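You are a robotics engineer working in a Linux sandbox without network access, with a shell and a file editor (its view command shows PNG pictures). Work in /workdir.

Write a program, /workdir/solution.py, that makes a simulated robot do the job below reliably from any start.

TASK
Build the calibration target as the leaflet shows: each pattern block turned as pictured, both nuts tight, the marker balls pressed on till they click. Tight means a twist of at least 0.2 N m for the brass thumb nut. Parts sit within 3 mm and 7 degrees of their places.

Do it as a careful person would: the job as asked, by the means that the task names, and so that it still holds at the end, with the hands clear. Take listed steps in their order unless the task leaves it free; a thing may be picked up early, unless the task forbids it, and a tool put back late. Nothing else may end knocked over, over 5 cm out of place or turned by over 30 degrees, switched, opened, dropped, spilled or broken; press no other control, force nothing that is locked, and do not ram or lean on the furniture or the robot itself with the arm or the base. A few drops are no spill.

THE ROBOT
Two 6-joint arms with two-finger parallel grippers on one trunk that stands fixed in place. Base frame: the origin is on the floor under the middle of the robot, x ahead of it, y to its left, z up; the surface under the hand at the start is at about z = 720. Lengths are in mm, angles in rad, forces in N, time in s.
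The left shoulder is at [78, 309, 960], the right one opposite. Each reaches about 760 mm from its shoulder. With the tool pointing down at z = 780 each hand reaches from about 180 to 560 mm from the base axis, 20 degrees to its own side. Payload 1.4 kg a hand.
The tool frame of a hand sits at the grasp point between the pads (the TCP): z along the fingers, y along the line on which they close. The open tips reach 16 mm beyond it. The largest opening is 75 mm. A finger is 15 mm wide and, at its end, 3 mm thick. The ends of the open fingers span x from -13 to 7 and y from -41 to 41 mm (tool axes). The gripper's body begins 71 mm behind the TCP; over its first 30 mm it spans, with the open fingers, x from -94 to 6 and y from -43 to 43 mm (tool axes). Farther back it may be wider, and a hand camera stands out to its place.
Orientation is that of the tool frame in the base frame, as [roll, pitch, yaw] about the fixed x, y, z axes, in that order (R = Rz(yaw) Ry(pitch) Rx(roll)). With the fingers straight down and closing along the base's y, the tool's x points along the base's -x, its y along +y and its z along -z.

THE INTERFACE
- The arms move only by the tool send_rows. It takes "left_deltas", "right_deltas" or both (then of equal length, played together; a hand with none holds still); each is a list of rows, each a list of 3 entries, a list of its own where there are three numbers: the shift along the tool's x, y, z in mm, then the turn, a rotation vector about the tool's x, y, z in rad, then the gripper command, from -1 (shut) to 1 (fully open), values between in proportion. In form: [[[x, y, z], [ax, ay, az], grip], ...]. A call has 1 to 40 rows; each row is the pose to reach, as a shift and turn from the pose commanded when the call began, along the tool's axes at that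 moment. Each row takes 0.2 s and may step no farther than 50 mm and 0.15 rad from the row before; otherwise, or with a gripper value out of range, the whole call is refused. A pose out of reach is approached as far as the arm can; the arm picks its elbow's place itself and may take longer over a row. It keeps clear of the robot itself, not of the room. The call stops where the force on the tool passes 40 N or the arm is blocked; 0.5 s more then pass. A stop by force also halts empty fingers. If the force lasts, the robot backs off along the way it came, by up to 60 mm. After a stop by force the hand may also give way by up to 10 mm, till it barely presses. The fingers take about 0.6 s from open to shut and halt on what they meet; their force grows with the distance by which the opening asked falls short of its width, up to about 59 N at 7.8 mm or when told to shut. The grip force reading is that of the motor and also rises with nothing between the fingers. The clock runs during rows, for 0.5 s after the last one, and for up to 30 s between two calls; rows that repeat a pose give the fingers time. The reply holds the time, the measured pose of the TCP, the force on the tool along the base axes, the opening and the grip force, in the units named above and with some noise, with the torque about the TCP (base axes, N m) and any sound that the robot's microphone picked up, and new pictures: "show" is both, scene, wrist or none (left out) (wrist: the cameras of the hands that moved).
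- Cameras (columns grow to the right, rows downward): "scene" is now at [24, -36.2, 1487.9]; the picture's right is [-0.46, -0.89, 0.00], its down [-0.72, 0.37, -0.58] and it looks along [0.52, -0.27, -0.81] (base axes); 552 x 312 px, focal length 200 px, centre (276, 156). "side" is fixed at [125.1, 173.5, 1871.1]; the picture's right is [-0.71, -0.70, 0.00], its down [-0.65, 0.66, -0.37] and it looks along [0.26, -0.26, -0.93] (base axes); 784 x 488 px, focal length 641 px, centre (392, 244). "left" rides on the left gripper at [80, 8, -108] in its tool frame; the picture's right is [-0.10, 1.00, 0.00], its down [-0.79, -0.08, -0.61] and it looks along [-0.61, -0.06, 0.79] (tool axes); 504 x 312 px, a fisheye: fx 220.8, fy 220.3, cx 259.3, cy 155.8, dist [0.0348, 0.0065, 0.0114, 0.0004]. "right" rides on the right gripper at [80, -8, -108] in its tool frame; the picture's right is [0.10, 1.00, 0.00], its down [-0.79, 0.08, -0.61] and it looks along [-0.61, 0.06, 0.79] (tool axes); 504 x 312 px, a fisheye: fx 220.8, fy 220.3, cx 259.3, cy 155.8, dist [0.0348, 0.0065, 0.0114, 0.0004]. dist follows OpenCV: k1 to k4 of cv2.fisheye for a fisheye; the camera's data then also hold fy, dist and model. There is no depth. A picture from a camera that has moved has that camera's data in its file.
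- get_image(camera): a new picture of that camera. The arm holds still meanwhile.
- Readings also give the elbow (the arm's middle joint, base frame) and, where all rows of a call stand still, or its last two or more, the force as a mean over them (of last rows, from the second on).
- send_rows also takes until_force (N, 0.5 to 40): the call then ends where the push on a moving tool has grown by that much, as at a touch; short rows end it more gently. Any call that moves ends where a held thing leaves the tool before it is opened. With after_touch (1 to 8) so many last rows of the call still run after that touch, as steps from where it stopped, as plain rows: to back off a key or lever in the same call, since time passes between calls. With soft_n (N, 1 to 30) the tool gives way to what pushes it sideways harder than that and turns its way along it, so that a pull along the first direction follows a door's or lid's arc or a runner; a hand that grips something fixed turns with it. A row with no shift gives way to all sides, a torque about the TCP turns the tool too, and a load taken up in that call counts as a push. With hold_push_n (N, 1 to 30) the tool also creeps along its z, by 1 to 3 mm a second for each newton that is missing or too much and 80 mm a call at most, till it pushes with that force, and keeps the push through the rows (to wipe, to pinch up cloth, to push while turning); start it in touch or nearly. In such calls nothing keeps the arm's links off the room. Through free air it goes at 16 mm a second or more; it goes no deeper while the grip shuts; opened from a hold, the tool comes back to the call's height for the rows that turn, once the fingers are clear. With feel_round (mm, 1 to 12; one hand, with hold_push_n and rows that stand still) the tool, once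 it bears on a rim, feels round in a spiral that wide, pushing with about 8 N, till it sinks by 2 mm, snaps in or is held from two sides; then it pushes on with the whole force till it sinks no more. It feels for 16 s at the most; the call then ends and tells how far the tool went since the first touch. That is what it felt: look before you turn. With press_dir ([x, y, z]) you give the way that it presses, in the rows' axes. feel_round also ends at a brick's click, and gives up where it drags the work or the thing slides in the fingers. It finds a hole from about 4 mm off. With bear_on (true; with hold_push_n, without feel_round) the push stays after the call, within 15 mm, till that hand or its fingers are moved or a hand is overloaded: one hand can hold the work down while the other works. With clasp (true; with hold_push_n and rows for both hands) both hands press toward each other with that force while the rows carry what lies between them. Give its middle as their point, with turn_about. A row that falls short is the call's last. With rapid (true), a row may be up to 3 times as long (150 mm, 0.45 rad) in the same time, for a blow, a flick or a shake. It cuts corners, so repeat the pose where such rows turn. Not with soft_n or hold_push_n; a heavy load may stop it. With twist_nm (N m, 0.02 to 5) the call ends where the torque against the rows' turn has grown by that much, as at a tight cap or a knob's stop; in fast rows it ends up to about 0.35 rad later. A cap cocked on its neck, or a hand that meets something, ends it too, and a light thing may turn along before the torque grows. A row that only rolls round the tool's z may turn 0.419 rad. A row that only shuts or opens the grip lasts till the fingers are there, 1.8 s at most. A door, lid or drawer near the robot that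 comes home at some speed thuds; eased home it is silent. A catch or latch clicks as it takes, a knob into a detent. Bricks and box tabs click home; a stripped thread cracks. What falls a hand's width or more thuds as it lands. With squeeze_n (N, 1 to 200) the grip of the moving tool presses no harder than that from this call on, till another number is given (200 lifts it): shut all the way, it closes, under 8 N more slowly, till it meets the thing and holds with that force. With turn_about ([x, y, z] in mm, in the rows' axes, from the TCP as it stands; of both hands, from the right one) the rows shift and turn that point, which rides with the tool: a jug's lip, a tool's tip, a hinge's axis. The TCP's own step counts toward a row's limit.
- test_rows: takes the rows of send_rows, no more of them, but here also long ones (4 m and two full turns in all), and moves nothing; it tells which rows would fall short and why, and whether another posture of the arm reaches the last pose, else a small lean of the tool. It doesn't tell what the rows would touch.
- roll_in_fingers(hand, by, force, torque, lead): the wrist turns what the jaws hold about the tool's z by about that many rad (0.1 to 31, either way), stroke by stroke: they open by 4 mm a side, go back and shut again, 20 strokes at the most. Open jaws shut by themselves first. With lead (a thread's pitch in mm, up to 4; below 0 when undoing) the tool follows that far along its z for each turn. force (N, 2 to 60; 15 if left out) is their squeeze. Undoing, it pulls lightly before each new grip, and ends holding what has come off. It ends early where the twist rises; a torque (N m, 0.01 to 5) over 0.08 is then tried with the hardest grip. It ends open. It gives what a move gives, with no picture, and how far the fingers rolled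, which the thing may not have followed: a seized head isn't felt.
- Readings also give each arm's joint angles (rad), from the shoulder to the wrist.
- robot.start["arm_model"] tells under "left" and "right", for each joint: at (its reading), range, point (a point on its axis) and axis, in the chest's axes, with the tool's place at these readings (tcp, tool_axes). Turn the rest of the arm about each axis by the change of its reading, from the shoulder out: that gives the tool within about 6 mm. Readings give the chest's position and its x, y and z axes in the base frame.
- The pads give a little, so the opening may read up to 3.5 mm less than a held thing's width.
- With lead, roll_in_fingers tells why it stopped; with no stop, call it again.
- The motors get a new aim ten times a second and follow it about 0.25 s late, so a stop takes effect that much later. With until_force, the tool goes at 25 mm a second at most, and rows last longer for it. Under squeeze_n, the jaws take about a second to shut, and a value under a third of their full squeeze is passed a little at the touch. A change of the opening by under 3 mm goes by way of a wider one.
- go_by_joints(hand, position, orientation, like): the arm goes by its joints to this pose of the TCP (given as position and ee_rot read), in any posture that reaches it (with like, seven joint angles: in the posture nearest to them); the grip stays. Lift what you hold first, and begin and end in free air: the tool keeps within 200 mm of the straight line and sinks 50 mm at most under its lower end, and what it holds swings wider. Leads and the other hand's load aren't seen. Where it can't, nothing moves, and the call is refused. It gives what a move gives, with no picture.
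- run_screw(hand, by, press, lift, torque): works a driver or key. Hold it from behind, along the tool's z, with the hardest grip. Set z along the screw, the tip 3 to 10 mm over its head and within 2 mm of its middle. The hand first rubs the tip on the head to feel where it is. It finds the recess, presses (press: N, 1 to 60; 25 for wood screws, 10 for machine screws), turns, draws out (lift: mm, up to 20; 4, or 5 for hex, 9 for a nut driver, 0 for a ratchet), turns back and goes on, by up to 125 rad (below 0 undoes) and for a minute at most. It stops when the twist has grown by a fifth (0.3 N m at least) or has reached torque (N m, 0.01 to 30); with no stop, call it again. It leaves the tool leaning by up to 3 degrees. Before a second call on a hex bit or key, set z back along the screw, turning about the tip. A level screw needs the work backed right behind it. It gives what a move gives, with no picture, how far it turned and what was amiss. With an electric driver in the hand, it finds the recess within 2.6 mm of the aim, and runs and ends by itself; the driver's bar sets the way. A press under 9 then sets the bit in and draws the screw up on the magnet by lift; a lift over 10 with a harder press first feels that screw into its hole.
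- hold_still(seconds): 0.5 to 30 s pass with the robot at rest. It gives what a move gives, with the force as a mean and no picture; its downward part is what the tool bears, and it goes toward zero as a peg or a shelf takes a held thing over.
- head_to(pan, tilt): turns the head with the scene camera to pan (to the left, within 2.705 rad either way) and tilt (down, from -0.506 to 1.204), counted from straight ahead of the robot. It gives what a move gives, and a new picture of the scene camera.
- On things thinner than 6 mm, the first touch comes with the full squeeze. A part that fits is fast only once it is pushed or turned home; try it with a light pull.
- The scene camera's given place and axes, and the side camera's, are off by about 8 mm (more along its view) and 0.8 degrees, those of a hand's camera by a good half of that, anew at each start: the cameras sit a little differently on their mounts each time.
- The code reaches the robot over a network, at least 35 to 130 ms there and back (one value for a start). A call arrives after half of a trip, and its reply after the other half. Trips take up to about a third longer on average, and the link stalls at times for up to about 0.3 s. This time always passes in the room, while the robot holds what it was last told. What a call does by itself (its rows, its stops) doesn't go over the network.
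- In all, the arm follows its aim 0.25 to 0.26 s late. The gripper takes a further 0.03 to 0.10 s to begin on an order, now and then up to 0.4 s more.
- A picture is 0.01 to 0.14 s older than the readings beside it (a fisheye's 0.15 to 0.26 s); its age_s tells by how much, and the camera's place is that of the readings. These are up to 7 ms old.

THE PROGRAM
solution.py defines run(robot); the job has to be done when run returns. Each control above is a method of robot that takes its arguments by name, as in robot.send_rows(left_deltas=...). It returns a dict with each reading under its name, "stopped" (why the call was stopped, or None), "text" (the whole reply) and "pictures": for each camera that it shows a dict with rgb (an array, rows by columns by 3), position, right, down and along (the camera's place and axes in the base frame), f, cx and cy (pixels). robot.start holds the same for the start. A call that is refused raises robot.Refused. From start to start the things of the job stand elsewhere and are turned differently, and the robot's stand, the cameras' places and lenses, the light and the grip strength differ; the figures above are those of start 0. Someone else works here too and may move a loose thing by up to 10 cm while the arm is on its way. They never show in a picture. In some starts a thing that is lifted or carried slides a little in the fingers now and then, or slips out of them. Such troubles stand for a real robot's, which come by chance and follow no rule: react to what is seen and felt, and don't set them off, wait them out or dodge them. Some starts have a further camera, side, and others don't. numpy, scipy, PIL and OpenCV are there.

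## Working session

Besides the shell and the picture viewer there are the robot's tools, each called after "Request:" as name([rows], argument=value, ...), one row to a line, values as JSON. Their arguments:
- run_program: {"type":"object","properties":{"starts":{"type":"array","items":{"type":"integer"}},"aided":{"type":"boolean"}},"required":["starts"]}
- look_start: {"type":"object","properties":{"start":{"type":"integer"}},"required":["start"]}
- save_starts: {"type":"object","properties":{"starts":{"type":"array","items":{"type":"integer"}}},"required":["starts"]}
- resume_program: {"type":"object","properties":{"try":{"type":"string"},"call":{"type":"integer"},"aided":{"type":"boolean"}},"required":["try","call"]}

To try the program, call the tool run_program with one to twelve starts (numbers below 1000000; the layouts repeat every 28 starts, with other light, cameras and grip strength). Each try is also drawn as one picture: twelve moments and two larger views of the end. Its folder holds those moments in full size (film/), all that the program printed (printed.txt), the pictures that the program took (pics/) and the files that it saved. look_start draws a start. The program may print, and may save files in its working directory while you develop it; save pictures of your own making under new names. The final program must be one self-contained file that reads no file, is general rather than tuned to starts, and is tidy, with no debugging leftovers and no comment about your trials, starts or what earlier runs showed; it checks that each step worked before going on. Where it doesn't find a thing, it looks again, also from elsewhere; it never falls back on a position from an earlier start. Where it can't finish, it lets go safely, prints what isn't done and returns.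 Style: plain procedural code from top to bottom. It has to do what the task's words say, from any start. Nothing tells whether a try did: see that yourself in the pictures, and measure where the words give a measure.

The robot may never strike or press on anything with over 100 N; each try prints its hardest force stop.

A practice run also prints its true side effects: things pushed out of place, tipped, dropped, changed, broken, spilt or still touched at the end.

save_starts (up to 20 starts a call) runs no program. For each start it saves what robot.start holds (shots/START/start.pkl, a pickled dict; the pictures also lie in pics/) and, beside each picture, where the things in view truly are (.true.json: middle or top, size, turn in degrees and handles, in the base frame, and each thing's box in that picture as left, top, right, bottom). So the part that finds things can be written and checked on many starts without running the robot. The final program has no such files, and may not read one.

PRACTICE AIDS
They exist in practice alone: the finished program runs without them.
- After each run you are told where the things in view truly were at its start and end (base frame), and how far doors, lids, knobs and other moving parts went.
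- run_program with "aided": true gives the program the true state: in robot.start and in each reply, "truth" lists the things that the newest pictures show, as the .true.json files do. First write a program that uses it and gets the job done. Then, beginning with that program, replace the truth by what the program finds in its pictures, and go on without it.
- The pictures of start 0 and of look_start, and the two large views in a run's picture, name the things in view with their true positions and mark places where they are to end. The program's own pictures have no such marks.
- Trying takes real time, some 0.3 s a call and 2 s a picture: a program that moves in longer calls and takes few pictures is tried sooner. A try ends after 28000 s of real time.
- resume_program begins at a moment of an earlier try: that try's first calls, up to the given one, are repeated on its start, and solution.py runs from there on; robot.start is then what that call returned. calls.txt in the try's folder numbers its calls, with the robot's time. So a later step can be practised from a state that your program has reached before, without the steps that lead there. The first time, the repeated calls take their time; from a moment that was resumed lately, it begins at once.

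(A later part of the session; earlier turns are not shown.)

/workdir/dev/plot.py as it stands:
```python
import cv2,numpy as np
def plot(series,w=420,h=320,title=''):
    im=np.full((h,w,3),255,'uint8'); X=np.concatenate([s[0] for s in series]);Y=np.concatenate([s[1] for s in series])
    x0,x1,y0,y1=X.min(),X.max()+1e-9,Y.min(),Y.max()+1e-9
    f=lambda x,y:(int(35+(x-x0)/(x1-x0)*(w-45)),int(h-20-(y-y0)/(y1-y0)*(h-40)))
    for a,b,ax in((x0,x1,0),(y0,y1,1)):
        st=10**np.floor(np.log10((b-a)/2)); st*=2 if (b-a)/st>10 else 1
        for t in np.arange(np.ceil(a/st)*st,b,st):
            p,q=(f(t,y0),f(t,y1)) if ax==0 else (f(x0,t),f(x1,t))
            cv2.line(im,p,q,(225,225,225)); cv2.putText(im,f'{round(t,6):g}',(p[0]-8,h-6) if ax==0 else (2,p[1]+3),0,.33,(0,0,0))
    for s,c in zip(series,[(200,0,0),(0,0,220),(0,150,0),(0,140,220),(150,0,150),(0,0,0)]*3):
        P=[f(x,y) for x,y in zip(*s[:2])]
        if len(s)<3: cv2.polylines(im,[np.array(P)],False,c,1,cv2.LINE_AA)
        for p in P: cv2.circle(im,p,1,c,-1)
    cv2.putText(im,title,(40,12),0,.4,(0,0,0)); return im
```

```bash
cd /workdir && cat src/j_do.py dev/xb.py dev/d.sh dev/mo.py
```

```text
# ---------------------------------------------------------------- picking up and putting down

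def must(worked, what):
    if not worked:
        raise Setback(what)


def look_round(arm, free=True):
    """A view, with the plate and rack placed as it shows them. Only a hand that touches nothing is calibrated on."""
    view = look(arm)
    for thing in (job.rack, job.plate):
        if norm((place_of(thing) - arm.local)[:3, 3]) < 330:
            loosen(thing, 0.3, 0.002)
            see_landmark(view, thing, free)
    return view


def see_waiting(view, thing):
    """Checks that a part is still where it was, and notes its pose as the view shows it."""
    T = place_of(thing)
    if thing.on is not None:
        fit = see_part(view, thing, T, SEATED)
        must(fit.good, f"the {thing.kind} doesn't show where it was")
        return fit.pose
    fit = see_part(view, thing, settled(T), STANDING)
    if thing.kind == "block" and fit.good:
        turned = [see_part(view, thing, fit.pose @ pose(rz(k * np.pi / 2)), SEATED) for k in (1, 2, 3)]
        fit = max([fit] + [other for other in turned if other.share > fit.share + 0.05], key=lambda f: f.share)
    if not fit.good:
        x, y = T[:2, 3]
        if not search([view], thing, (x - 230, x + 230, y - 230, y + 230)):
            thing.local = None
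        raise Setback(f"the {thing.colour} {thing.kind} has moved")
    put(thing, fit.pose)
    return fit.pose


def holds(arm, thing):
    return -4.5 < arm.gap - KINDS[thing.kind].width < 2.5


def pick_up(arm, thing, tool):
    grip = inv(place_of(thing)) @ tool
    over = max(corners_of(thing.shapes)[:, 2].max() - grip[2, 3], 0) + 30
    arm.opening = KINDS[thing.kind].width + 16
    travel(arm, shift(Z * (over + 35)) @ tool)
    T = see_waiting(look_round(arm), thing)
    for up in (over, 0):
        must(glide(arm, shift(Z * up) @ T @ grip, 4), "the hand was stopped")
        T = see_waiting(look_round(arm, up > 0), thing)
    for _ in range(2):
        dbg('grip miss', show(inv(T @ grip) @ arm.local))
        if norm((T @ grip - arm.local)[:3, 3]) > 1.6:
            must(nudge(arm, T @ grip), "the hand was stopped")
            T = see_waiting(look_round(arm, False), thing)
    set_fingers(arm, 0, squeeze_n=200)
    must(holds(arm, thing), f"the grip missed the {thing.kind}")
    view = look_round(arm, False)
    fit = see_part(view, thing, place_of(thing), GRIPPED)
    put(thing, fit.pose if fit.good else T, arm)
    arm.load, thing.gripped = thing, thing.local
    dbg('gripped', arm.gap, show(grip @ thing.local))
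    must(glide(arm, shift(Z * 20) @ arm.local, 3, rest=0), f"the {thing.kind} didn't come up")


def see_load(arm, free=True):
    """Looks at the held part, which may have slid in the fingers."""
    thing = arm.load
    must(holds(arm, thing), f"the {thing.kind} has slipped out")
    view = look_round(arm, free)
    fit = see_part(view, thing, arm.local @ thing.gripped, HELD / (25 if thing.kind == "post" else 1))
    if fit.share < 0.75:
        slid = see_part(view, thing, arm.local @ thing.gripped, SLID)
        if slid.good and slid.share > fit.share + 0.15:
            fit, thing.gripped = slid, inv(arm.local) @ slid.pose
            dbg('SLID')
    put(thing, fit.pose if fit.good else arm.local @ thing.gripped, arm)


def let_go(arm):
    """Opens the fingers a little and lifts them off the part."""
    thing = arm.load
    set_fingers(arm, KINDS[thing.kind].width + 8)
    T, arm.load = place_of(thing), None
    put(thing, T, job.plate if gap_to(swept(*[settled(place_of(job.plate))] * 2), thing) < 0 else None)
    top = apply(T, corners_of(thing.shapes))[:, 2].max()
    glide(arm, shift(Z * (top + 35 - arm.local[2, 3])) @ arm.local, 5)


def set_down(arm, T):
    thing = arm.load
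    travel(arm, shift(Z * 20) @ T @ inv(thing.local))
    see_load(arm)
    glide(arm, shift(-Z * 2.5) @ T @ inv(thing.local), 3)
    let_go(arm)
    see_waiting(look_round(arm), thing)


def miss_of(thing, T):
    """A part's sideways distance from a pose, and how far its highest end is above it."""
    local = inv(T) @ place_of(thing)
    return norm(local[:2, 3]), local[2, 3] + (88 * abs(local[2, 1]) if thing.kind == "bar" else 0)


def insert(arm, seat, spin):
    """Brings the held part over its seat by eye and lowers it; where it lands on the rim, tries again beside that."""
    thing, kind = arm.load, KINDS[seat.kind]

    def tool_for(up, aside=(0, 0)):
        heading = np.arctan2(-arm.local[0, 1], arm.local[1, 1])
        return shift(rz(heading) @ [*aside, up]) @ place_of(seat) @ spin @ inv(thing.local)

    def height(free=False):
        see_load(arm, free)
        dbg('  at', show(inv(place_of(seat)) @ place_of(thing) @ inv(spin)), np.round(job.reply[arm.name + '_wrist_force']), job.reply.get('heard'))
        return miss_of(thing, place_of(seat) @ spin)[1]

    travel(arm, tool_for(kind.rim + 32))
    height(free=True)
    for aside in SEARCH_PATTERN:
        must(glide(arm, tool_for(kind.rim + 14, aside), 4), "the hand was stopped")
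        for up in (8, 3):
            height(free=True)
            nudge(arm, tool_for(kind.rim + up, aside))
        height()
        nudge(arm, tool_for(max(kind.rim - 9, kind.rest - 4), aside))
        heard = bool(job.reply.get("heard"))
        if height() < kind.rim - 2.5:
            for push in (3, 3, 3):
                nudge(arm, tool_for(kind.rest - push))
                heard |= bool(job.reply.get("heard"))
                if height() < kind.rest + 2 and (heard or seat.kind != "ball"):
                    return
        dbg('RETRY', seat.kind)
        glide(arm, shift(Z * (kind.rim + 28 - miss_of(thing, place_of(seat))[1])) @ arm.local, 5, rest=0)
    raise Setback(f"the {thing.kind} doesn't go in")


SEARCH_PATTERN = [(0, 0), (0, 0), (1.5, 0), (-1.5, 0), (0, 1.3), (0, -1.3), (3, 0), (-3, 0), (0, 0), (4.5, 0), (-4.5, 0)]


def sits(view, seat):
    """Whether the view shows a part upright in its seat."""
    thing, kind = seat.part, KINDS[seat.kind]
    T = place_of(seat) @ shift(Z * kind.rest)
    fit = see_part(view, thing, T, RESTING)
    local = inv(T) @ fit.pose
    dbg('sits', show(local))
    return fit.good and norm(local[:3, 3]) < 3 and lean_of(local) < 0.09


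def carry(thing, move):
    """Carries out a planned move."""
    arm, grip = move.arm, inv(place_of(thing)) @ move.pick
    dbg('MOVE', thing.kind, thing.colour, arm.name, round(move.cost, 2), 'tilt', round(np.degrees(np.pi - lean_of(move.pick))), show(place_of(thing))[[0, 1, 5]], '->', show(place_of(move.goal))[[0, 1, 2]], 'clock', job.reply['clock'], 'cpu', round(time.process_time()))
    spin = pose(rz(yaw_of(inv(place_of(move.goal)) @ move.drop @ inv(grip))))
    pick_up(arm, thing, move.pick)
    if move.goal.on is None:
        set_down(arm, move.goal.local @ spin)
    else:
        insert(arm, move.goal, spin)
        let_go(arm)
        must(sits(look_round(arm), move.goal), f"the {thing.kind} doesn't sit right")
        put(thing, place_of(move.goal), job.plate)


def recover(why):
    """Frees the hands after a setback."""
    print("setback:", why)
    dbg('SETBACK', why)
    for arm in job.arms.values():
        if arm.load and not holds(arm, arm.load):
            arm.load.on, arm.load.local, arm.load = None, None, None
        if arm.load:
            raise SystemExit
        if arm.opening < 5:
            set_fingers(arm, arm.gap + 10)


def persist(step, *arguments):
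    """Repeats a step until it says that it is done."""
    for _ in range(8):
        try:
            if step(*arguments):
                return True
        except Setback as why:
            recover(why)
    return False


# ---------------------------------------------------------------- the leaflet's steps

def clear_away(seat, goal):
    """Moves a part out of the plate's way."""
    thing, way = seat.part, swept(settled(place_of(job.plate)), goal)
    if thing.local is None:
        find_again(thing)
    if thing.on is not None or gap_to(way, thing) > 22:
        return True
    around = surroundings(thing)
    there = grips(thing, goal @ seat.local, surroundings(*job.things), 8)
    move = plan_set_down(thing, grips(thing, place_of(thing), around, 16), there, around, [way])
    must(move.cost < np.inf, f"no way to grip the {thing.kind}")
    carry(thing, move)
    return False


def pulled(arm, T, force):
    """The posture to command so that the soft arm, at T, pulls with a force."""
    q = joints_for(arm, T)
    return q + slopes(lambda x: true_pose(arm.name, x, job.errors)[:3, 3], q).T @ force / JOINT_STIFFNESS


def pull_plate(goal):
    """Slides the plate toward the goal by the rib between two pockets."""
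    now = settled(place_of(job.plate))
    way = (goal - now)[:3, 3]
    dbg('PULL', show(now), show(goal))
    if norm(way) < 18:
        return True
    around, fingers, options = surroundings(job.plate), finger_cloud(32), []
    for arm, y, tilt in product(job.arms.values(), (-23, 23), TILTS[2:6]):
        grip = tool_pose([-62, y, DECK + 1.5], 0, tilt) @ shift([-6, 0, -17])
        lever = abs(np.cross([-62, y, 0], way)[2]) / norm(way)
        cost = sum(strain(arm, T @ grip) + crowding(around, T @ grip, fingers) for T in (now, goal)) + tilt / 5 + lever / 100
        options.append((cost, arm, grip))
    cost, arm, grip = min(options, key=lambda option: option[0])
    must(cost < np.inf, "no way to grip the plate")
    arm.opening = 32.0
    travel(arm, shift(Z * 55) @ now @ grip)
    for up in (22, 0):
        look_round(arm)
        must(glide(arm, shift(Z * up) @ place_of(job.plate) @ grip, 4), "the hand was stopped")
    look_round(arm, False)
    nudge(arm, place_of(job.plate) @ grip)
    set_fingers(arm, 0, squeeze_n=200)
    dbg('rib', arm.gap, show(inv(place_of(job.plate) @ grip) @ arm.local))
    must(9 < arm.gap < 15, "the grip missed the plate's rib")
    start, n = arm.local, int(norm(way) / 5) + 1
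    shares = [0] * 4 + [k / n for k in range(n)] + [1] * 8
    pulls = [3, 6, 9, 12] + [12] * (n + 4) + [9, 6, 3, 0]
    send(arm, [pulled(arm, shift(way * share) @ start, way / norm(way) * pull) for share, pull in zip(shares, pulls)])
    note_landmark(job.plate, arm.local @ inv(start) @ now, 8, 0.06)
    send(arm, [arm.joints])
    set_fingers(arm, 32)
    glide(arm, shift(Z * 80) @ arm.local)
    must(see_landmark(look(arm), job.plate), "the plate doesn't show")
    return False


def seat_part(seat):
    thing = seat.part
    if thing.local is None:
        find_again(thing)
    move = plan_move(thing, seat)
    carry(thing, move)
    return move.goal is seat


def twist_on(arm):
    return job.reply[arm.name + "_torque"][2]


def turn_hand(arm, seat, headings, heights, pace):
    n = int(max(abs(headings[1] - headings[0]) / pace, abs(heights[1] - heights[0]) / 2.5)) + 2
    return [joints_for(arm, nut_grip(seat, *step)) for step in np.linspace(*zip(headings, heights), n)]


def tighten(seat):
    """Runs a nut down with a light grip, stroke by stroke, and tries after each whether a hard grip meets resistance."""
    arm, first, last = widest_stroke(seat)
    must(first - last > 1.0, "no room to turn the nut")
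    arm.opening, heading, idle = 42.0, first, []
    travel(arm, nut_grip(seat, first, 45))
    look_round(arm)
    must(glide(arm, nut_grip(seat, first, 18), 4), "the hand was stopped")
    for _ in range(int(70 / (first - last - 0.4))):
        look_round(arm)
        must(follow(arm, turn_hand(arm, seat, (heading, first), (18, 18), 0.135) + turn_hand(arm, seat, (first, first), (18, 7), 1)), "the hand was stopped")
        set_fingers(arm, 0, squeeze_n=22)
        must(holds(arm, seat.part), "the grip missed the nut")
        heading = last + 0.5
        must(follow(arm, turn_hand(arm, seat, (first, heading), (5, 5), 0.12)), "the hand was stopped")
        idle.append(twist_on(arm))
        set_fingers(arm, 0, squeeze_n=200)
        twists = []
        for turn in (0.15, 0.07, 0.07, 0.07, 0.07, 0.07):
            follow(arm, turn_hand(arm, seat, (heading, heading - turn), (5, 5), 0.05))
            heading -= turn
            twists.append(twist_on(arm) - min(np.median(idle), 0.1))
            if not 0.12 < twists[-1] < 0.42:
                break
        dbg('stroke', idle[-1], np.round(twists, 2).tolist(), arm.gap, show(inv(nut_grip(seat, heading, 5)) @ arm.local))
        send(arm, [arm.joints])
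        set_fingers(arm, 42)
        if max(twists) > 0.33:
            glide(arm, shift(Z * 35) @ arm.local, 5)
            fit = see_part(look_round(arm), seat.part, place_of(seat), RESTING)
            return True
    return False


def build():
    """Goes through the leaflet; returns what is left undone."""
    find_kit()
    seats = leaflet_steps()
    goal = work_place(seats)
    for seat in seats:
        persist(clear_away, seat, goal)
    persist(pull_plate, goal)
    undone = []
    for seat in seats:
        if not (persist(seat_part, seat) and (seat.kind != "nut" or persist(tighten, seat))):
            undone.append(f"{seat.colour} {seat.kind}")
    return undone


def run(robot):
    set_up(robot)
    undone = build()
    for arm in job.arms.values():
        park(arm)
    print("not done: " + ", ".join(undone) if undone else "done")
# ---- experiment harness (not part of the final program)
import pickle, time, os, sys
np.set_printoptions(precision=1, suppress=True, linewidth=200)
cv2.setNumThreads(1)
class Logged:
    def __init__(s, robot):
        s.robot = robot; s.start = robot.start; s.Refused = robot.Refused; s.file = open('log.pkl', 'wb'); s.n = -1
        s.keep('start', {}, robot.start)
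    def keep(s, name, kw, r):
        s.n += 1
        lean = {**r, 'pictures': {c: {k: v for k, v in p.items() if k != 'rgb'} for c, p in (r.get('pictures') or {}).items()}}
        pickle.dump(dict(name=name, tag='', kw=kw, r=lean), s.file); s.file.flush()
    def __getattr__(s, name):
        def f(**kw):
            r = getattr(s.robot, name)(**kw)
            s.keep(name, kw, r)
            if r.get('truth'): job.truth = r['truth']
            extra = [l for l in r['text'].split('\n') if l and not l.startswith(('clock', 'left_', 'right_', 'chest', 'head pan', 'right joints allow', 'left joints allow', 'stops so far'))]
            if extra and name == 'send_rows': dbg('!!', ' | '.join(extra)[:300])
            return r
        return f
def dbg(*a):
    with open('dbg.txt', 'a') as f: print('#%d' % (job.robot.n + getattr(job, 'ncalls', 0)), *a, file=f)
def show(T):
    v = untwist(T); return np.r_[v[:3], np.degrees(v[3:])].round(1)
_run = run
def run(robot):
    try: _run(Logged(robot))
    except SystemExit: print('gave up')
    dbg('END', job.reply['clock'], 'cpu', round(time.process_time()), show(place_of(job.plate)))
#!/bin/bash
# d.sh RUN_START from to [all]
f=$(python3 -c "import sys;sys.path.insert(0,'/workdir/dev');import glob;a='$1'.split('_');print(glob.glob(f'/workdir/runs/{int(a[0]):03d}_*start{a[1]}')[0])")/dbg.txt
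awk -v a=$2 -v b=$3 '{n=substr($1,2)+0; if(n>=a&&n<=b)print}' $f | { if [ -z "$4" ]; then grep -v '^#[0-9]*     '; else cat; fi; } | sed 's/  */ /g; s/\[ /[/g' | cut -c1-190
import sys,cv2; sys.path.insert(0,'/workdir/dev')
from vw import *
# mo.py RUN scale cols [x0,y0,x1,y1] names...
f=folder(sys.argv[1]); sc=float(sys.argv[2]); cols=int(sys.argv[3]); a=sys.argv[4:]; crop=None
if ',' in a[0]: crop=[int(x) for x in a.pop(0).split(',')]
ims=[]; L=None
for n in a:
    if n.isdigit():
        L=L or load(sys.argv[1]); im=list(L[int(n)]['r']['pictures'].values())[0]['rgb'][:,:,::-1]; im=(255*(im/255.)**.7).astype('uint8'); k=1
    else: im=cv2.imread(f'{f}/o_{n}.png'); k=2
    if crop: im=im[crop[1]*k:crop[3]*k,crop[0]*k:crop[2]*k]
    im=cv2.resize(im,None,fx=sc/k,fy=sc/k,interpolation=cv2.INTER_CUBIC if sc>k else cv2.INTER_AREA)
    cv2.putText(im,n,(5,16),0,0.5,(0,255,255),1); ims.append(im)
cv2.imwrite('/workdir/tmp/v.png',mont(ims,cols))
```

```bash
cd /workdir; cat dev/lib.py dev/vw.py dev/dry.py
```

```text
import glob,sys,pickle
for f in sorted(glob.glob('/workdir/src/*.py')): exec(open(f).read())
sys.path.insert(0,'/workdir/dev')
from vw import load,mont,pics,folder
from plot import plot
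np.set_printoptions(precision=2,suppress=True,linewidth=200)
def reading(r,h): return pose(Rotation.from_euler('xyz', r[h + '_ee_rot']).as_matrix(), r[h + '_position'])
def track(runs,h):
    L=load(runs[0])
    for r in runs[1:]: L=L+load(r)[1:]
    C=reading(L[0]['r'],h); out=[]
    for e in L[1:]:
        rows=e['kw'].get(h+'_deltas')
        if rows:
            Q=[backward(h,C@twist(r[0]+r[1])) for r in rows]; C=C@twist(rows[-1][0]+rows[-1][1])
            out.append((e['tag'],np.array(Q),backward(h,reading(e['r'],h)),e['r']))
    return out
def restore(name):
    vars(job).update(pickle.load(open(f'/workdir/tmp/ck_{name}.pkl', 'rb')))
def views_of(run):
    L=load(run)
    for i,e in enumerate(L):
        if 'left_position' in e['r']: take_readings(e['r'])
        if e['name']=='get_image' and e['kw']['camera'] in SIDE:
            arm=job.arms[e['kw']['camera']]; v=make_view(e['r']['pictures'][arm.name]); v.arm,v.joints,v.gap=arm,arm.joints,arm.gap; locate(v); v.i=i; v.tag=e['tag']
            yield v
def upright(v,T,w=16,z0=-4,z1=44,k=6):
    """picture mapped on the vertical plane through T's origin that faces the camera"""
    eye=(inv(T)@v.pose)[:3,3]; u=np.cross(Z,eye); u/=norm(u)
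    a,b=np.meshgrid(np.arange(-w,w,1/k)+.5/k,np.arange(z1,z0,-1/k)-.5/k)
    im=sample(v.image,project(v,apply(inv(v.pose)@T,a[...,None]*u+b[...,None]*Z)))
    im=np.clip(im[:,:,::-1]*1.3,0,255).astype('uint8').copy()
    for z in range(0,z1,5): y=int((z1-z)*k); cv2.line(im,(0,y),(int(w*k*(.7 if z%10==0 else .5)),y),(0,0,255))
    for z in range(0,z1,2): im[int((z1-z)*k),w*k]=(0,0,255)
    cv2.putText(im,f'{v.i} d{norm(eye):.0f} e{np.degrees(np.arcsin(eye[2]/norm(eye))):.0f} a{np.degrees(np.arctan2(eye[1],eye[0])):.0f}',(2,12),0,.4,(0,255,255)); return im

def show(T):
    v = untwist(T); return np.r_[v[:3], np.degrees(v[3:])].round(1)
def overlay(view, things=None, sc=2):
    im = cv2.resize(np.clip(view.image[:, :, ::-1] * 1.3, 0, 255).astype('uint8'), None, fx=sc, fy=sc, interpolation=cv2.INTER_CUBIC)
    for t in (job.things if things is None else things):
        e = visible_edges(view, place_of(t), t.shapes, bodies_but(t))
        for u, v in (project(view, apply(inv(view.pose) @ place_of(t), e.P)) + .5) * sc - .5:
            cv2.circle(im, (int(round(u)), int(round(v))), 0, (0, 0, 255), -1)
    return im
import time
cv2.setNumThreads(1)
lay=pickle.load(open('/workdir/tmp/layouts.pkl','rb'))
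def dbg(*a): pass
import pickle,cv2,numpy as np,sys,glob
def mont(ims,cols):
    h=max(i.shape[0] for i in ims);w=max(i.shape[1] for i in ims)
    rows=(len(ims)+cols-1)//cols
    M=np.zeros((h*rows,w*cols,3),np.uint8)
    for n,i in enumerate(ims):
        M[n//cols*h:n//cols*h+i.shape[0],n%cols*w:n%cols*w+i.shape[1]]=i
    return M
class Pic(dict):
    def __missing__(s,k):
        if k=='rgb': return cv2.imread(s['file'])[:,:,::-1].copy()
        raise KeyError(k)
def load(run):
    d=folder(run); f=open(d+'/log.pkl','rb'); L=[]
    while True:
        try: e=pickle.load(f)
        except Exception: break
        if isinstance(e,list): return e
        L.append(e)
    for c in ('left','right','scene','side'):
        es=[e for e in L if c in e['r'].get('pictures',{})]
        fs=sorted(glob.glob(f'{d}/pics/*_{c}.png'),key=lambda n:int(n.split('/')[-1].split('_')[0]))
        for e,n in zip(es,fs[max(0,len(fs)-len(es)):]): e['r']['pictures'][c]=Pic(e['r']['pictures'][c],file=n)
    return L
def folder(run):
    a=str(run).split('_')
    return glob.glob(f'/workdir/runs/{int(a[0]):03d}_'+(f'*start{a[1]}' if len(a)>1 else '*'))[0]
def pics(L):
    return [(i,c,p) for i,e in enumerate(L) for c,p in (e['r'].get('pictures') or {}).items()]
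exec(open('dev/lib.py').read())
def world(s):
    set_up(Record(start=pickle.load(open(f'shots/{s}/start.pkl','rb')))); P,K,tr=lay[s]
    job.plate=new_thing('plate','plate'); note_landmark(job.plate,P,0,0); job.rack=new_thing('rack','wood'); note_landmark(job.rack,K,0,0)
    job.keep_off.append((P,[box('black',220,0,0,320,190,440)]))
    for k,c in enumerate(["black", "blue", "blue", "red", "red"]):
        put(new_thing('post',c),K@shift([RACK_ROW,(k-2)*RACK_PITCH,RACK_TOP]),job.rack); put(new_thing('ball','pearl'),K@shift([-RACK_ROW,(k-2)*RACK_PITCH,RACK_TOP]),job.rack)
    for t in tr:
        c = t['name'].split()[0]; T = on_table(*t['centre'][:2], np.radians(t['yaw'] + 90))
        k=('block',c) if 'block' in t['name'] else {'striped':('bar','white'),'round':('level','lime'),'brass':('nut','brass')}.get(c)
        if k: put(new_thing(*k),T)
    ys=np.concatenate([apply(place_of(t),t.footprint)[:,1] for t in job.things]); job.kit_span=ys.min(),ys.max()
def tl(T): return round(np.degrees(np.arccos(-T[2,2])))
if __name__=='__main__':
  for s in [int(a) for a in sys.argv[1:]]:
    t0=time.time(); world(s); seats=leaflet_steps(); W=work_place(seats); way=swept(place_of(job.plate),W)
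    out=[f'{s}: {lay[s][0][0,3]:.0f},{lay[s][0][1,3]:.0f}->{W[0,3]:.0f},{W[1,3]:.0f} rack {gap_to(way,job.rack):.0f}/{gap_to(swept(W,W),job.rack):.0f} clear']
    for seat in seats:
        t=seat.part
        if t.on is None and gap_to(way,t)<22:
            ar=surroundings(t); m=plan_set_down(t,grips(t,place_of(t),ar,16),grips(t,W@seat.local,surroundings(*job.things),8),ar,[way])
            out.append(f'{t.kind[:2]}{m.cost:.1f}')
            if m.cost<np.inf: put(t,m.goal.local)
    put(job.plate,W); out.append('|')
    for seat in seats:
        t=seat.part
        for k in range(4):
            try: m=plan_move(t,seat)
            except Setback: out.append('FAIL'+t.kind); break
            out.append(f'{t.kind[0]}{m.arm.name[0].upper()}{tl(m.pick)}'+('' if m.goal is seat else '>')+(f'({m.cost:.1f})' if m.cost>1.5 else ''))
            if m.goal is seat: break
            put(t,m.goal.local)
        put(t,place_of(seat),job.plate)
        if t.kind=='nut': a,f,l=widest_stroke(seat); out.append(f'[{a and a.name[0]}{f-l:.1f}]')
    print(*out,round(time.time()-t0))
```

```bash
cd /workdir && ls runs | tail -5; dev/d.sh 24_24 0 2000 | cut -c1-150 | head -120
```

```text
023_start6
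023_start7
023_start9
024_start10
024_start24
#36 rack [[23.0, 21.0, 35.0, 21.0, 23.0], [34.0, 1.0, 21.0, 1.0, 34.0], [35.0, 6.0, 25.0, 6.0, 35.0], [0.0, 16.0, 4.0, 16.0, 0.0], [0.0, 17.0, 5.0, 17
#36 search bar white [0.34, 0.21, 0.19] [375.1 40.1 720. 0. 0. 177.2]
#36 search block green [0.42] [539.6 -280. 720. 0. 0. -60.3]
#36 search block orange [0.24, 0.05] [334.4 -244.8 720. 0. 0. 114.4]
#36 search block purple [0.39] [614.3 -233.6 720. -0. -0. -131.6]
#36 search block yellow [0.39] [522.4 -206. 720. 0. 0. 7.4]
#36 search block white [0.39] [415.1 -115.3 720. -0. -0. -156.2]
#36 search level lime [0.54] [455.8 -55.5 720. 0. 0. -0. ]
#36 search nut brass [0.61, 0.6] [605.7 -320.7 720. 0. 0. 0. ]
#36 search nut brass [0.6] [307.9 -139.4 720. 0. 0. -0. ]
#36 MOVE bar white left 0.57 tilt 9 [375.1 40.1 177.2] -> [320. 317.1 720. ] clock 73.3 cpu 17
#43 grip miss [-3.2 -1.7 -10.5 0.3 0.4 0.4]
#45 grip miss [-3. -1.6 -10.5 0.5 -0.2 0.3]
#48 SETBACK the grip missed the bar
#49 MOVE bar white left 0.57 tilt 9 [372.9 37.6 177.2] -> [320. 317.1 720. ] clock 113.3 cpu 18
#55 grip miss [-1.5 0.8 -10.9 -0.4 0.1 0.3]
#57 grip miss [-1.6 0.8 -10.7 -0.1 0.3 0.3]
#60 SETBACK the grip missed the bar
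#61 MOVE bar white left 0.58 tilt 9 [374.7 27.6 177.2] -> [320. 317.1 720. ] clock 131.2 cpu 20
#67 grip miss [-1.3 0.8 -10.8 0. 0.3 0.4]
#69 grip miss [-1.3 0.8 -10.8 -0. 0.3 0.4]
#72 SETBACK the grip missed the bar
#73 MOVE bar white left 0.6 tilt 9 [380.3 18.4 177.2] -> [320. 317.1 720. ] clock 148.8 cpu 21
#79 grip miss [-2.6 0. -10.6 -0.1 0.1 0.1]
#81 grip miss [-2.7 0.1 -10.5 0.1 0.3 0. ]
#84 SETBACK the grip missed the bar
#85 MOVE bar white left 0.6 tilt 9 [383.4 16.6 177.5] -> [320. 317.1 720. ] clock 166.0 cpu 22
#91 grip miss [-0.4 0.4 -11. -0.4 0.7 -0.1]
#93 grip miss [-0.3 0.5 -10.9 0.1 0.6 -0.2]
#96 SETBACK the grip missed the bar
#97 MOVE bar white left 0.61 tilt 9 [388.8 13.9 177.4] -> [320. 317.1 720. ] clock 183.8 cpu 23
#103 grip miss [-1.1 -1.9 -10.9 -0. 0.3 -0.2]
#105 grip miss [-1.1 -1.8 -10.7 0.2 0.3 -0.2]
#108 SETBACK the grip missed the bar
#109 MOVE bar white left 0.61 tilt 9 [397.3 16.4 177.1] -> [320. 317.1 720. ] clock 201.5 cpu 24
#115 grip miss [-0.7 -0.7 -10.9 -0.1 0.2 0.1]
#117 grip miss [-0.7 -0.7 -10.8 0.1 0.1 0.2]
#120 SETBACK the grip missed the bar
#121 MOVE bar white left 0.62 tilt 9 [400.9 11.4 176.7] -> [320. 317.1 720. ] clock 219.7 cpu 26
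#127 grip miss [-1.3 -0.5 -10.8 -0. 0.3 -0.4]
#129 grip miss [-1.3 -0.5 -10.8 0.1 0.3 -0.2]
#132 SETBACK the grip missed the bar
#133 MOVE level lime right 0.55 tilt 17 [455.8 -55.5 -0. ] -> [370. -157.9 720. ] clock 237.7 cpu 27
#140 grip miss [-0.8 0.1 -1.2 -0.1 0.2 -0. ]
#140 grip miss [-0.8 0.1 -1.2 -0.1 0.2 -0. ]
#142 gripped 24.4 [-0.3 0.2 -1.3 -0.1 -0.3 -0. ]
#149 PULL [584.1 53.8 720. 0. 0. 0.4] [385. 60. 720. 0. 0. -0.3]
#158 rib 12.6 [-0.5 0.4 1.1 -0.3 -0.4 -0. ]
#160 !! left hand out of reach, approached as far as the arm can: row 2 (row 2: the arm would meet the robot's body; short by 3.0 mm and 0.0 rad)
#164 PULL [410.6 59.7 720. 0. 0. 2.4] [385. 60. 720. 0. 0. -0.3]
#173 rib 0.0 [35.1 4.8 2.3 -1.4 7.9 0.2]
#173 SETBACK the grip missed the plate's rib
#174 PULL [410.9 60.3 720. 0. 0. 2.3] [385. 60. 720. 0. 0. -0.3]
#182 !! stopped in row 17 (left hand): the arm was blocked (hand on something outside); the commanded pose is now the measured one
#183 rib 0.0 [60.9 30. -5. -6.5 14.2 2.6]
#183 SETBACK the grip missed the plate's rib
#184 PULL [412.4 60.1 720. 0. 0. 2.1] [385. 60. 720. 0. 0. -0.3]
#192 rib 12.6 [-8.7 -1.9 -0.9 -0.1 -1.9 -0.2]
#193 !! left hand out of reach, approached as far as the arm can: row 11 (row 11: the arm would meet the robot's body; short by 7.0 mm and 0.0 rad)
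#197 PULL [405.1 60.6 720. 0. 0. 3. ] [385. 60. 720. 0. 0. -0.3]
#206 rib 0.0 [55.2 17.7 -1.5 -3.5 11.2 2.2]
#206 SETBACK the grip missed the plate's rib
#207 PULL [405.6 61.6 720. 0. 0. 3.1] [385. 60. 720. 0. 0. -0.3]
#208 !! left hand out of reach, approached as far as the arm can: row 4 (row 4: the arm would meet the robot's body; short by 22.0 mm and 0.087 rad)
#210 !! left hand out of reach, approached as far as the arm can: row 1 (row 1: the arm would meet the robot's body; short by 36.0 mm and 0.105 rad)
#212 !! left hand out of reach, approached as far as the arm can: row 1 (row 1: the arm would meet the robot's body; short by 35.0 mm and 0.122 rad)
#216 rib 0.0 [51.9 17.6 -1.8 -3.7 12.2 1.7]
#216 SETBACK the grip missed the plate's rib
#217 PULL [405.6 61.6 720. 0. 0. 3.1] [385. 60. 720. 0. 0. -0.3]
#222 !! left hand out of reach, approached as far as the arm can: row 31 (row 31: the arm would meet the robot's body; short by 9.0 mm and 0.017 rad)
#226 rib 0.0 [50.4 17.7 -1.6 -4.5 11.4 0.6]
#226 SETBACK the grip missed the plate's rib
#227 PULL [408.7 59.6 720. 0. 0. 1.2] [385. 60. 720. 0. 0. -0.3]
#236 rib 0.0 [27.6 6.9 2.8 -2.2 6.6 -0.7]
#236 SETBACK the grip missed the plate's rib
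#237 SETBACK no way to grip the bar
#237 SETBACK no way to grip the bar
#237 SETBACK no way to grip the bar
#237 SETBACK no way to grip the bar
#237 SETBACK no way to grip the bar
#237 SETBACK no way to grip the bar
#237 SETBACK no way to grip the bar
#237 SETBACK no way to grip the bar
#237 MOVE nut brass left 0.19 tilt 17 [307.9 -139.4 -0. ] -> [398.9 147.3 748. ] clock 511.6 cpu 37
#239 search nut brass [] []
#239 SETBACK the brass nut has moved
#240 !! left hand out of reach, approached as far as the arm can: row 2 (row 2: the arm would meet the robot's body; short by 27.0 mm and 0.105 rad)
#243 !! left hand out of reach, approached as far as the arm can: row 1 (row 1: the arm would meet the robot's body; short by 42.0 mm and 0.052 rad)
#246 !! left hand out of reach, approached as far as the arm can: row 1 (row 1: the arm would meet the robot's body; short by 41.0 mm and 0.087 rad)
#249 !! left hand out of reach, approached as far as the arm can: row 1 (row 1: the arm would meet the robot's body; short by 12.0 mm and 0.035 rad)
#252 !! stopped in row 4 (left hand): the force on the tool passed its limit at 40 N (the readings are from after the stop); the commanded pose is now
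#252 SETBACK the left arm was stopped: stopped in row 4 (left hand): the force on the tool passed its limit at 40 N (the readings are from after the s
#273 search nut brass [0.68] [303.9 -147.3 720. 0. 0. 0. ]
#273 MOVE nut brass left 0.2 tilt 17 [303.9 -147.3 0. ] -> [398.9 147.3 748. ] clock 576.8 cpu 38
#280 grip miss [-3. 1.8 -1.1 0.2 -1.1 0. ]
#282 grip miss [1.1 1.3 1.8 0.1 0.2 0.1]
#286 gripped 23.2 [0.3 -0.8 2. -0.2 -0.1 -0.2]
#289 at [2. -0.6 42.7 -0.6 -0.4 0.2] [2. -1. -2.] None
#291 at [1.1 -1.9 23.7 -0.9 0.1 -0. ] [-0. 0. 0.] None
#293 at [0. -1.2 19.7 0. -0.4 0. ] [-0. 0. 2.] None
#295 at [-1.4 0.4 13.1 0.3 0.3 0.1] [-2. 1. 1.] None
#297 at [1.9 0.3 4.2 -0.4 -0. 0.2] [1. 0. 1.] None
#299 at [-0.3 -0.4 2.7 -0.1 0.1 -0.1] [1. -0. 1.] None
#302 sits [-0.2 -0.2 -2.4 0.2 -0.2 0. ]
#302 SETBACK the nut doesn't sit right
#302 MOVE nut brass left 0.14 tilt 9 [399.1 146.7 31. ] -> [398.9 147.3 748. ] clock 621.3 cpu 41
#304 SETBACK the nut doesn't show where it was
#304 MOVE nut brass left 0.14 tilt 9 [399.1 146.7 31. ] -> [398.9 147.3 748. ] clock 624.9 cpu 41
#306 SETBACK the nut doesn't show where it was
#306 MOVE nut brass left 0.14 tilt 9 [399.1 146.7 31. ] -> [398.9 147.3 748. ] clock 627.3 cpu 42
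#310 SETBACK the nut doesn't show where it was
#310 MOVE nut brass left 0.14 tilt 9 [399.1 146.7 31. ] -> [398.9 147.3 748. ] clock 632.9 cpu 42
#316 SETBACK the nut doesn't show where it was
#316 MOVE nut brass left 0.14 tilt 9 [399.1 146.7 31. ] -> [398.9 147.3 748. ] clock 641.7 cpu 43
#320 SETBACK the nut doesn't show where it was
#320 MOVE nut brass right 0.33 tilt 26 [605.7 -320.7 0. ] -> [402.4 -28.7 747.1] clock 648.6 cpu 44
#327 grip miss [-1.4 2.7 -0.7 0.1 0.1 0.3]
#329 grip miss [0.9 -0.4 0.8 0.1 0. 0.3]
#331 gripped 23.8 [0. 0.1 1.2 0.2 0.1 -0.1]
#334 at [0.6 2.7 42.8 -0.2 1. 0.1] [3. 2. -2.] None
```

```bash
cd /workdir && export OMP_NUM_THREADS=1 OPENBLAS_NUM_THREADS=1; dev/d.sh 24_24 380 440 a | cut -c1-110 | grep -v rack | head -70; dev/d.sh 24_24 565 580 a | cut -c1-110; python3 dev/mo.py 24_24 1.3 3 302 387 436 539 571 575
```

```text
#380 plate 0.10/49 [407.2 60.1 719.1 0.1 -0. 1.5]
#380 block 0.47/76 [0.2 -0.2 -0.3 -1.3 -0.2 0.3]
#380 block 0.50/79 [0.4 -0.4 -0.3 -2.9 -0.6 0.1]
#380 at [0.2 1.8 12.7 1.2 -0. -0.4] [-0. -1. 1.] None
#382 plate 0.09/56 [410.3 67.5 717.4 -0.1 0.2 0.6]
#382 block 0.34/44 [0.2 -0.5 -0.5 -0.2 0. 0.2]
#382 block 0.35/46 [-0. -0.5 -0.5 -0.5 0.2 0.7]
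#382 at [1.1 1.1 2.1 0.6 -0.3 -0.4] [-1. -3. 2.] None
#384 plate 0.09/59 [410.2 67. 717.7 -0. 0.1 0.6]
#384 block 0.31/39 [0.2 -0.6 -0.5 -0. -0. 0.2]
#384 block 0.39/48 [0.6 -0. 0.6 -2.4 0.2 0.6]
#384 at [1.5 1.5 1.8 0.3 -0.1 -0.2] [-2. -3. 3.] None
#387 plate 0.10/44 [408.7 67.9 721.2 0.3 0. -0.2]
#387 block 0.04/4 [-0.2 0. 0.7 0. -1.5 0.3]
#387 sits [-0.2 0. 0.7 0. -1.5 0.3]
#387 SETBACK the block doesn't sit right
#387 MOVE block green left 0.18 tilt 9 [351. 152.6 1.2] -> [348.8 150.3 733.9] clock 751.6 cpu 53
#390 plate 0.08/63 [408.2 61.1 719.5 0.3 -0.1 2.1]
#390 block 0.10/10 [-0.9 -0.1 -0. 0. -0. -0.2]
#390 SETBACK the block doesn't show where it was
#390 MOVE block green left 0.18 tilt 9 [351. 152.6 1.2] -> [348.8 150.3 733.9] clock 762.5 cpu 54
#392 plate 0.08/59 [408.9 59. 718.7 0.2 -0. 1.3]
#392 block 0.08/8 [-1. -0.1 -0.1 0. -0. -0.2]
#392 SETBACK the block doesn't show where it was
#392 MOVE block green left 0.18 tilt 9 [351. 152.6 1.2] -> [348.8 150.3 733.9] clock 764.8 cpu 54
#394 plate 0.07/54 [407.6 60.4 720. 0.1 -0.1 1.8]
#394 block 0.09/9 [-1.1 0.2 -0.1 -0. -0. -0.1]
#394 SETBACK the block doesn't show where it was
#394 MOVE block green left 0.18 tilt 9 [351. 152.6 1.2] -> [348.8 150.3 733.9] clock 767.2 cpu 54
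#396 plate 0.07/60 [406.6 60.6 720.7 -0. -0.1 1.8]
#396 block 0.09/9 [-1.2 0.3 -0.1 -0. -0. -0. ]
#396 SETBACK the block doesn't show where it was
#396 MOVE block green left 0.18 tilt 9 [351. 152.6 1.2] -> [348.8 150.3 733.9] clock 769.5 cpu 54
#398 plate 0.08/61 [406.9 60.6 720.5 0.1 -0.1 2. ]
#398 block 0.10/10 [-1. 0.1 -0.1 -0. -0. 0. ]
#398 SETBACK the block doesn't show where it was
#398 MOVE block green left 0.18 tilt 9 [351. 152.6 1.2] -> [348.8 150.3 733.9] clock 771.9 cpu 55
#400 plate 0.09/66 [407.8 59.6 719.5 0.1 -0. 1.8]
#400 block 0.10/10 [-0.8 -0.2 -0. 0. -0. -0. ]
#400 SETBACK the block doesn't show where it was
#400 MOVE block green left 0.18 tilt 9 [351. 152.6 1.2] -> [348.8 150.3 733.9] clock 774.2 cpu 55
#402 plate 0.08/63 [408.6 59.2 718.3 0.3 0. 1.4]
#402 block 0.12/12 [-0.9 -0.1 -0.1 0. -0. -0.5]
#402 SETBACK the block doesn't show where it was
#402 MOVE block white right 0.38 tilt 17 [415.1 -115.3 -156.2] -> [349.8 104.3 733.7] clock 776.7 cpu 55
#405 plate 0.09/14 [418.8 60.3 721.4 0.1 -0.4 4. ]
#405 block 0.27/32 [3.7 -1. 0.3 0. -0. 15.1]
#405 block 0.67/97 [0.4 -0.7 -0. -0.1 -0. 5.3]
#405 block 0.11/8 [-0.2 0.3 -0.1 0. -0. 2.8]
#405 block 0.15/7 [0.8 -4.1 0.2 0. -0. 2.8]
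#405 search block white [0.39] [424.3 -131. 720. -0. -0. -136.8]
#405 SETBACK the white block has moved
#405 MOVE block white right 0.34 tilt 17 [424.3 -131. -136.8] -> [349.8 104.3 733.7] clock 787.4 cpu 56
#407 plate 0.08/18 [422.8 54.3 718.9 -0.2 -0.3 3.4]
#407 block 0.77/114 [1.5 2. 0.8 -0.2 -0. -0.1]
#407 block 0.49/73 [-0.2 -0.1 0. 0. 0. -0.1]
#407 block 0.55/81 [-0. 0.1 0. 0. 0. -0.1]
#407 block 0.49/73 [0.2 0. 0. -0. -0. -0.1]
#409 plate 0.16/33 [422. 53.3 718.5 -0.4 0.1 4.4]
#409 block 0.79/128 [0.8 -2.4 1.6 -0.1 -0.1 -0.3]
#409 block 0.54/88 [-0.2 -0.1 0. -0. 0. -0.2]
#409 block 0.61/99 [-0.1 0.1 0. 0. 0. -0.1]
#409 block 0.58/94 [0.1 0.1 0.1 0. -0. -0.1]
#411 plate 0.36/75 [428.4 60. 725.9 0.8 -0.8 1.6]
#411 block 0.65/123 [-0.8 -1.4 1. -0. -0.1 0.4]
#411 block 0.39/73 [-0.2 -0.1 0. -0. 0. -0.1]
#411 block 0.46/87 [-0. 0.1 0. 0. 0. -0. ]
#411 block 0.43/81 [0.1 0.1 0.1 0. -0. -0.1]
#411 grip miss [-1.8 1. -1.6 -0.1 0.2 0.4]
#413 plate 0.35/79 [431.4 61.1 724. 0.5 -0.7 0.8]
#565 plate 0.10/64 [407.3 53.5 723.8 -0.3 -0.7 -3. ]
#565 block 0.57/90 [-0. -0.5 -0.5 -0. 0. -0. ]
#565 block 0.57/91 [-0.2 -1.1 -1.1 -0.1 0.3 -0.1]
#565 at [1. -0.3 0.5 0.4 -0.4 0.1] [3. -3. 6.] None
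#568 plate 0.10/68 [410. 51.5 719.9 -0. -0. -4.6]
#568 block 0.83/111 [0. -0. 0.6 0.2 0.7 -0.4]
#568 sits [0. -0. 0.6 0.2 0.7 -0.4]
#568 MOVE block purple right 0.55 tilt 26 [614.3 -233.6 -131.6] -> [351.6 12.4 733.2] clock 1065.4 cpu 107
#571 block 0.91/129 [4. -3.3 -2.1 -0. -0.1 0.3]
#571 block 0.71/99 [0.2 0. -0. -0. 0. -0.2]
#571 block 0.73/101 [-0. -0. -0. 0. 0. -0.]
#571 block 0.72/100 [-0.1 0. -0. 0. -0. -0. ]
#573 block 0.88/143 [0.9 1.2 -1.3 -0. -0. 0.1]
#573 block 0.66/107 [0.2 -0.1 -0. 0. 0. -0.2]
#573 block 0.69/113 [-0. -0.1 -0. 0. -0. 0. ]
#573 block 0.66/108 [-0.2 0.1 0. -0. -0. -0.1]
#575 block 0.49/91 [0.7 0.2 -2.5 -0. -0. -0.3]
#575 block 0.49/91 [-0.2 4.3 -2.3 -0. -0. -3. ]
#575 search block purple [] []
#575 SETBACK the purple block has moved
```

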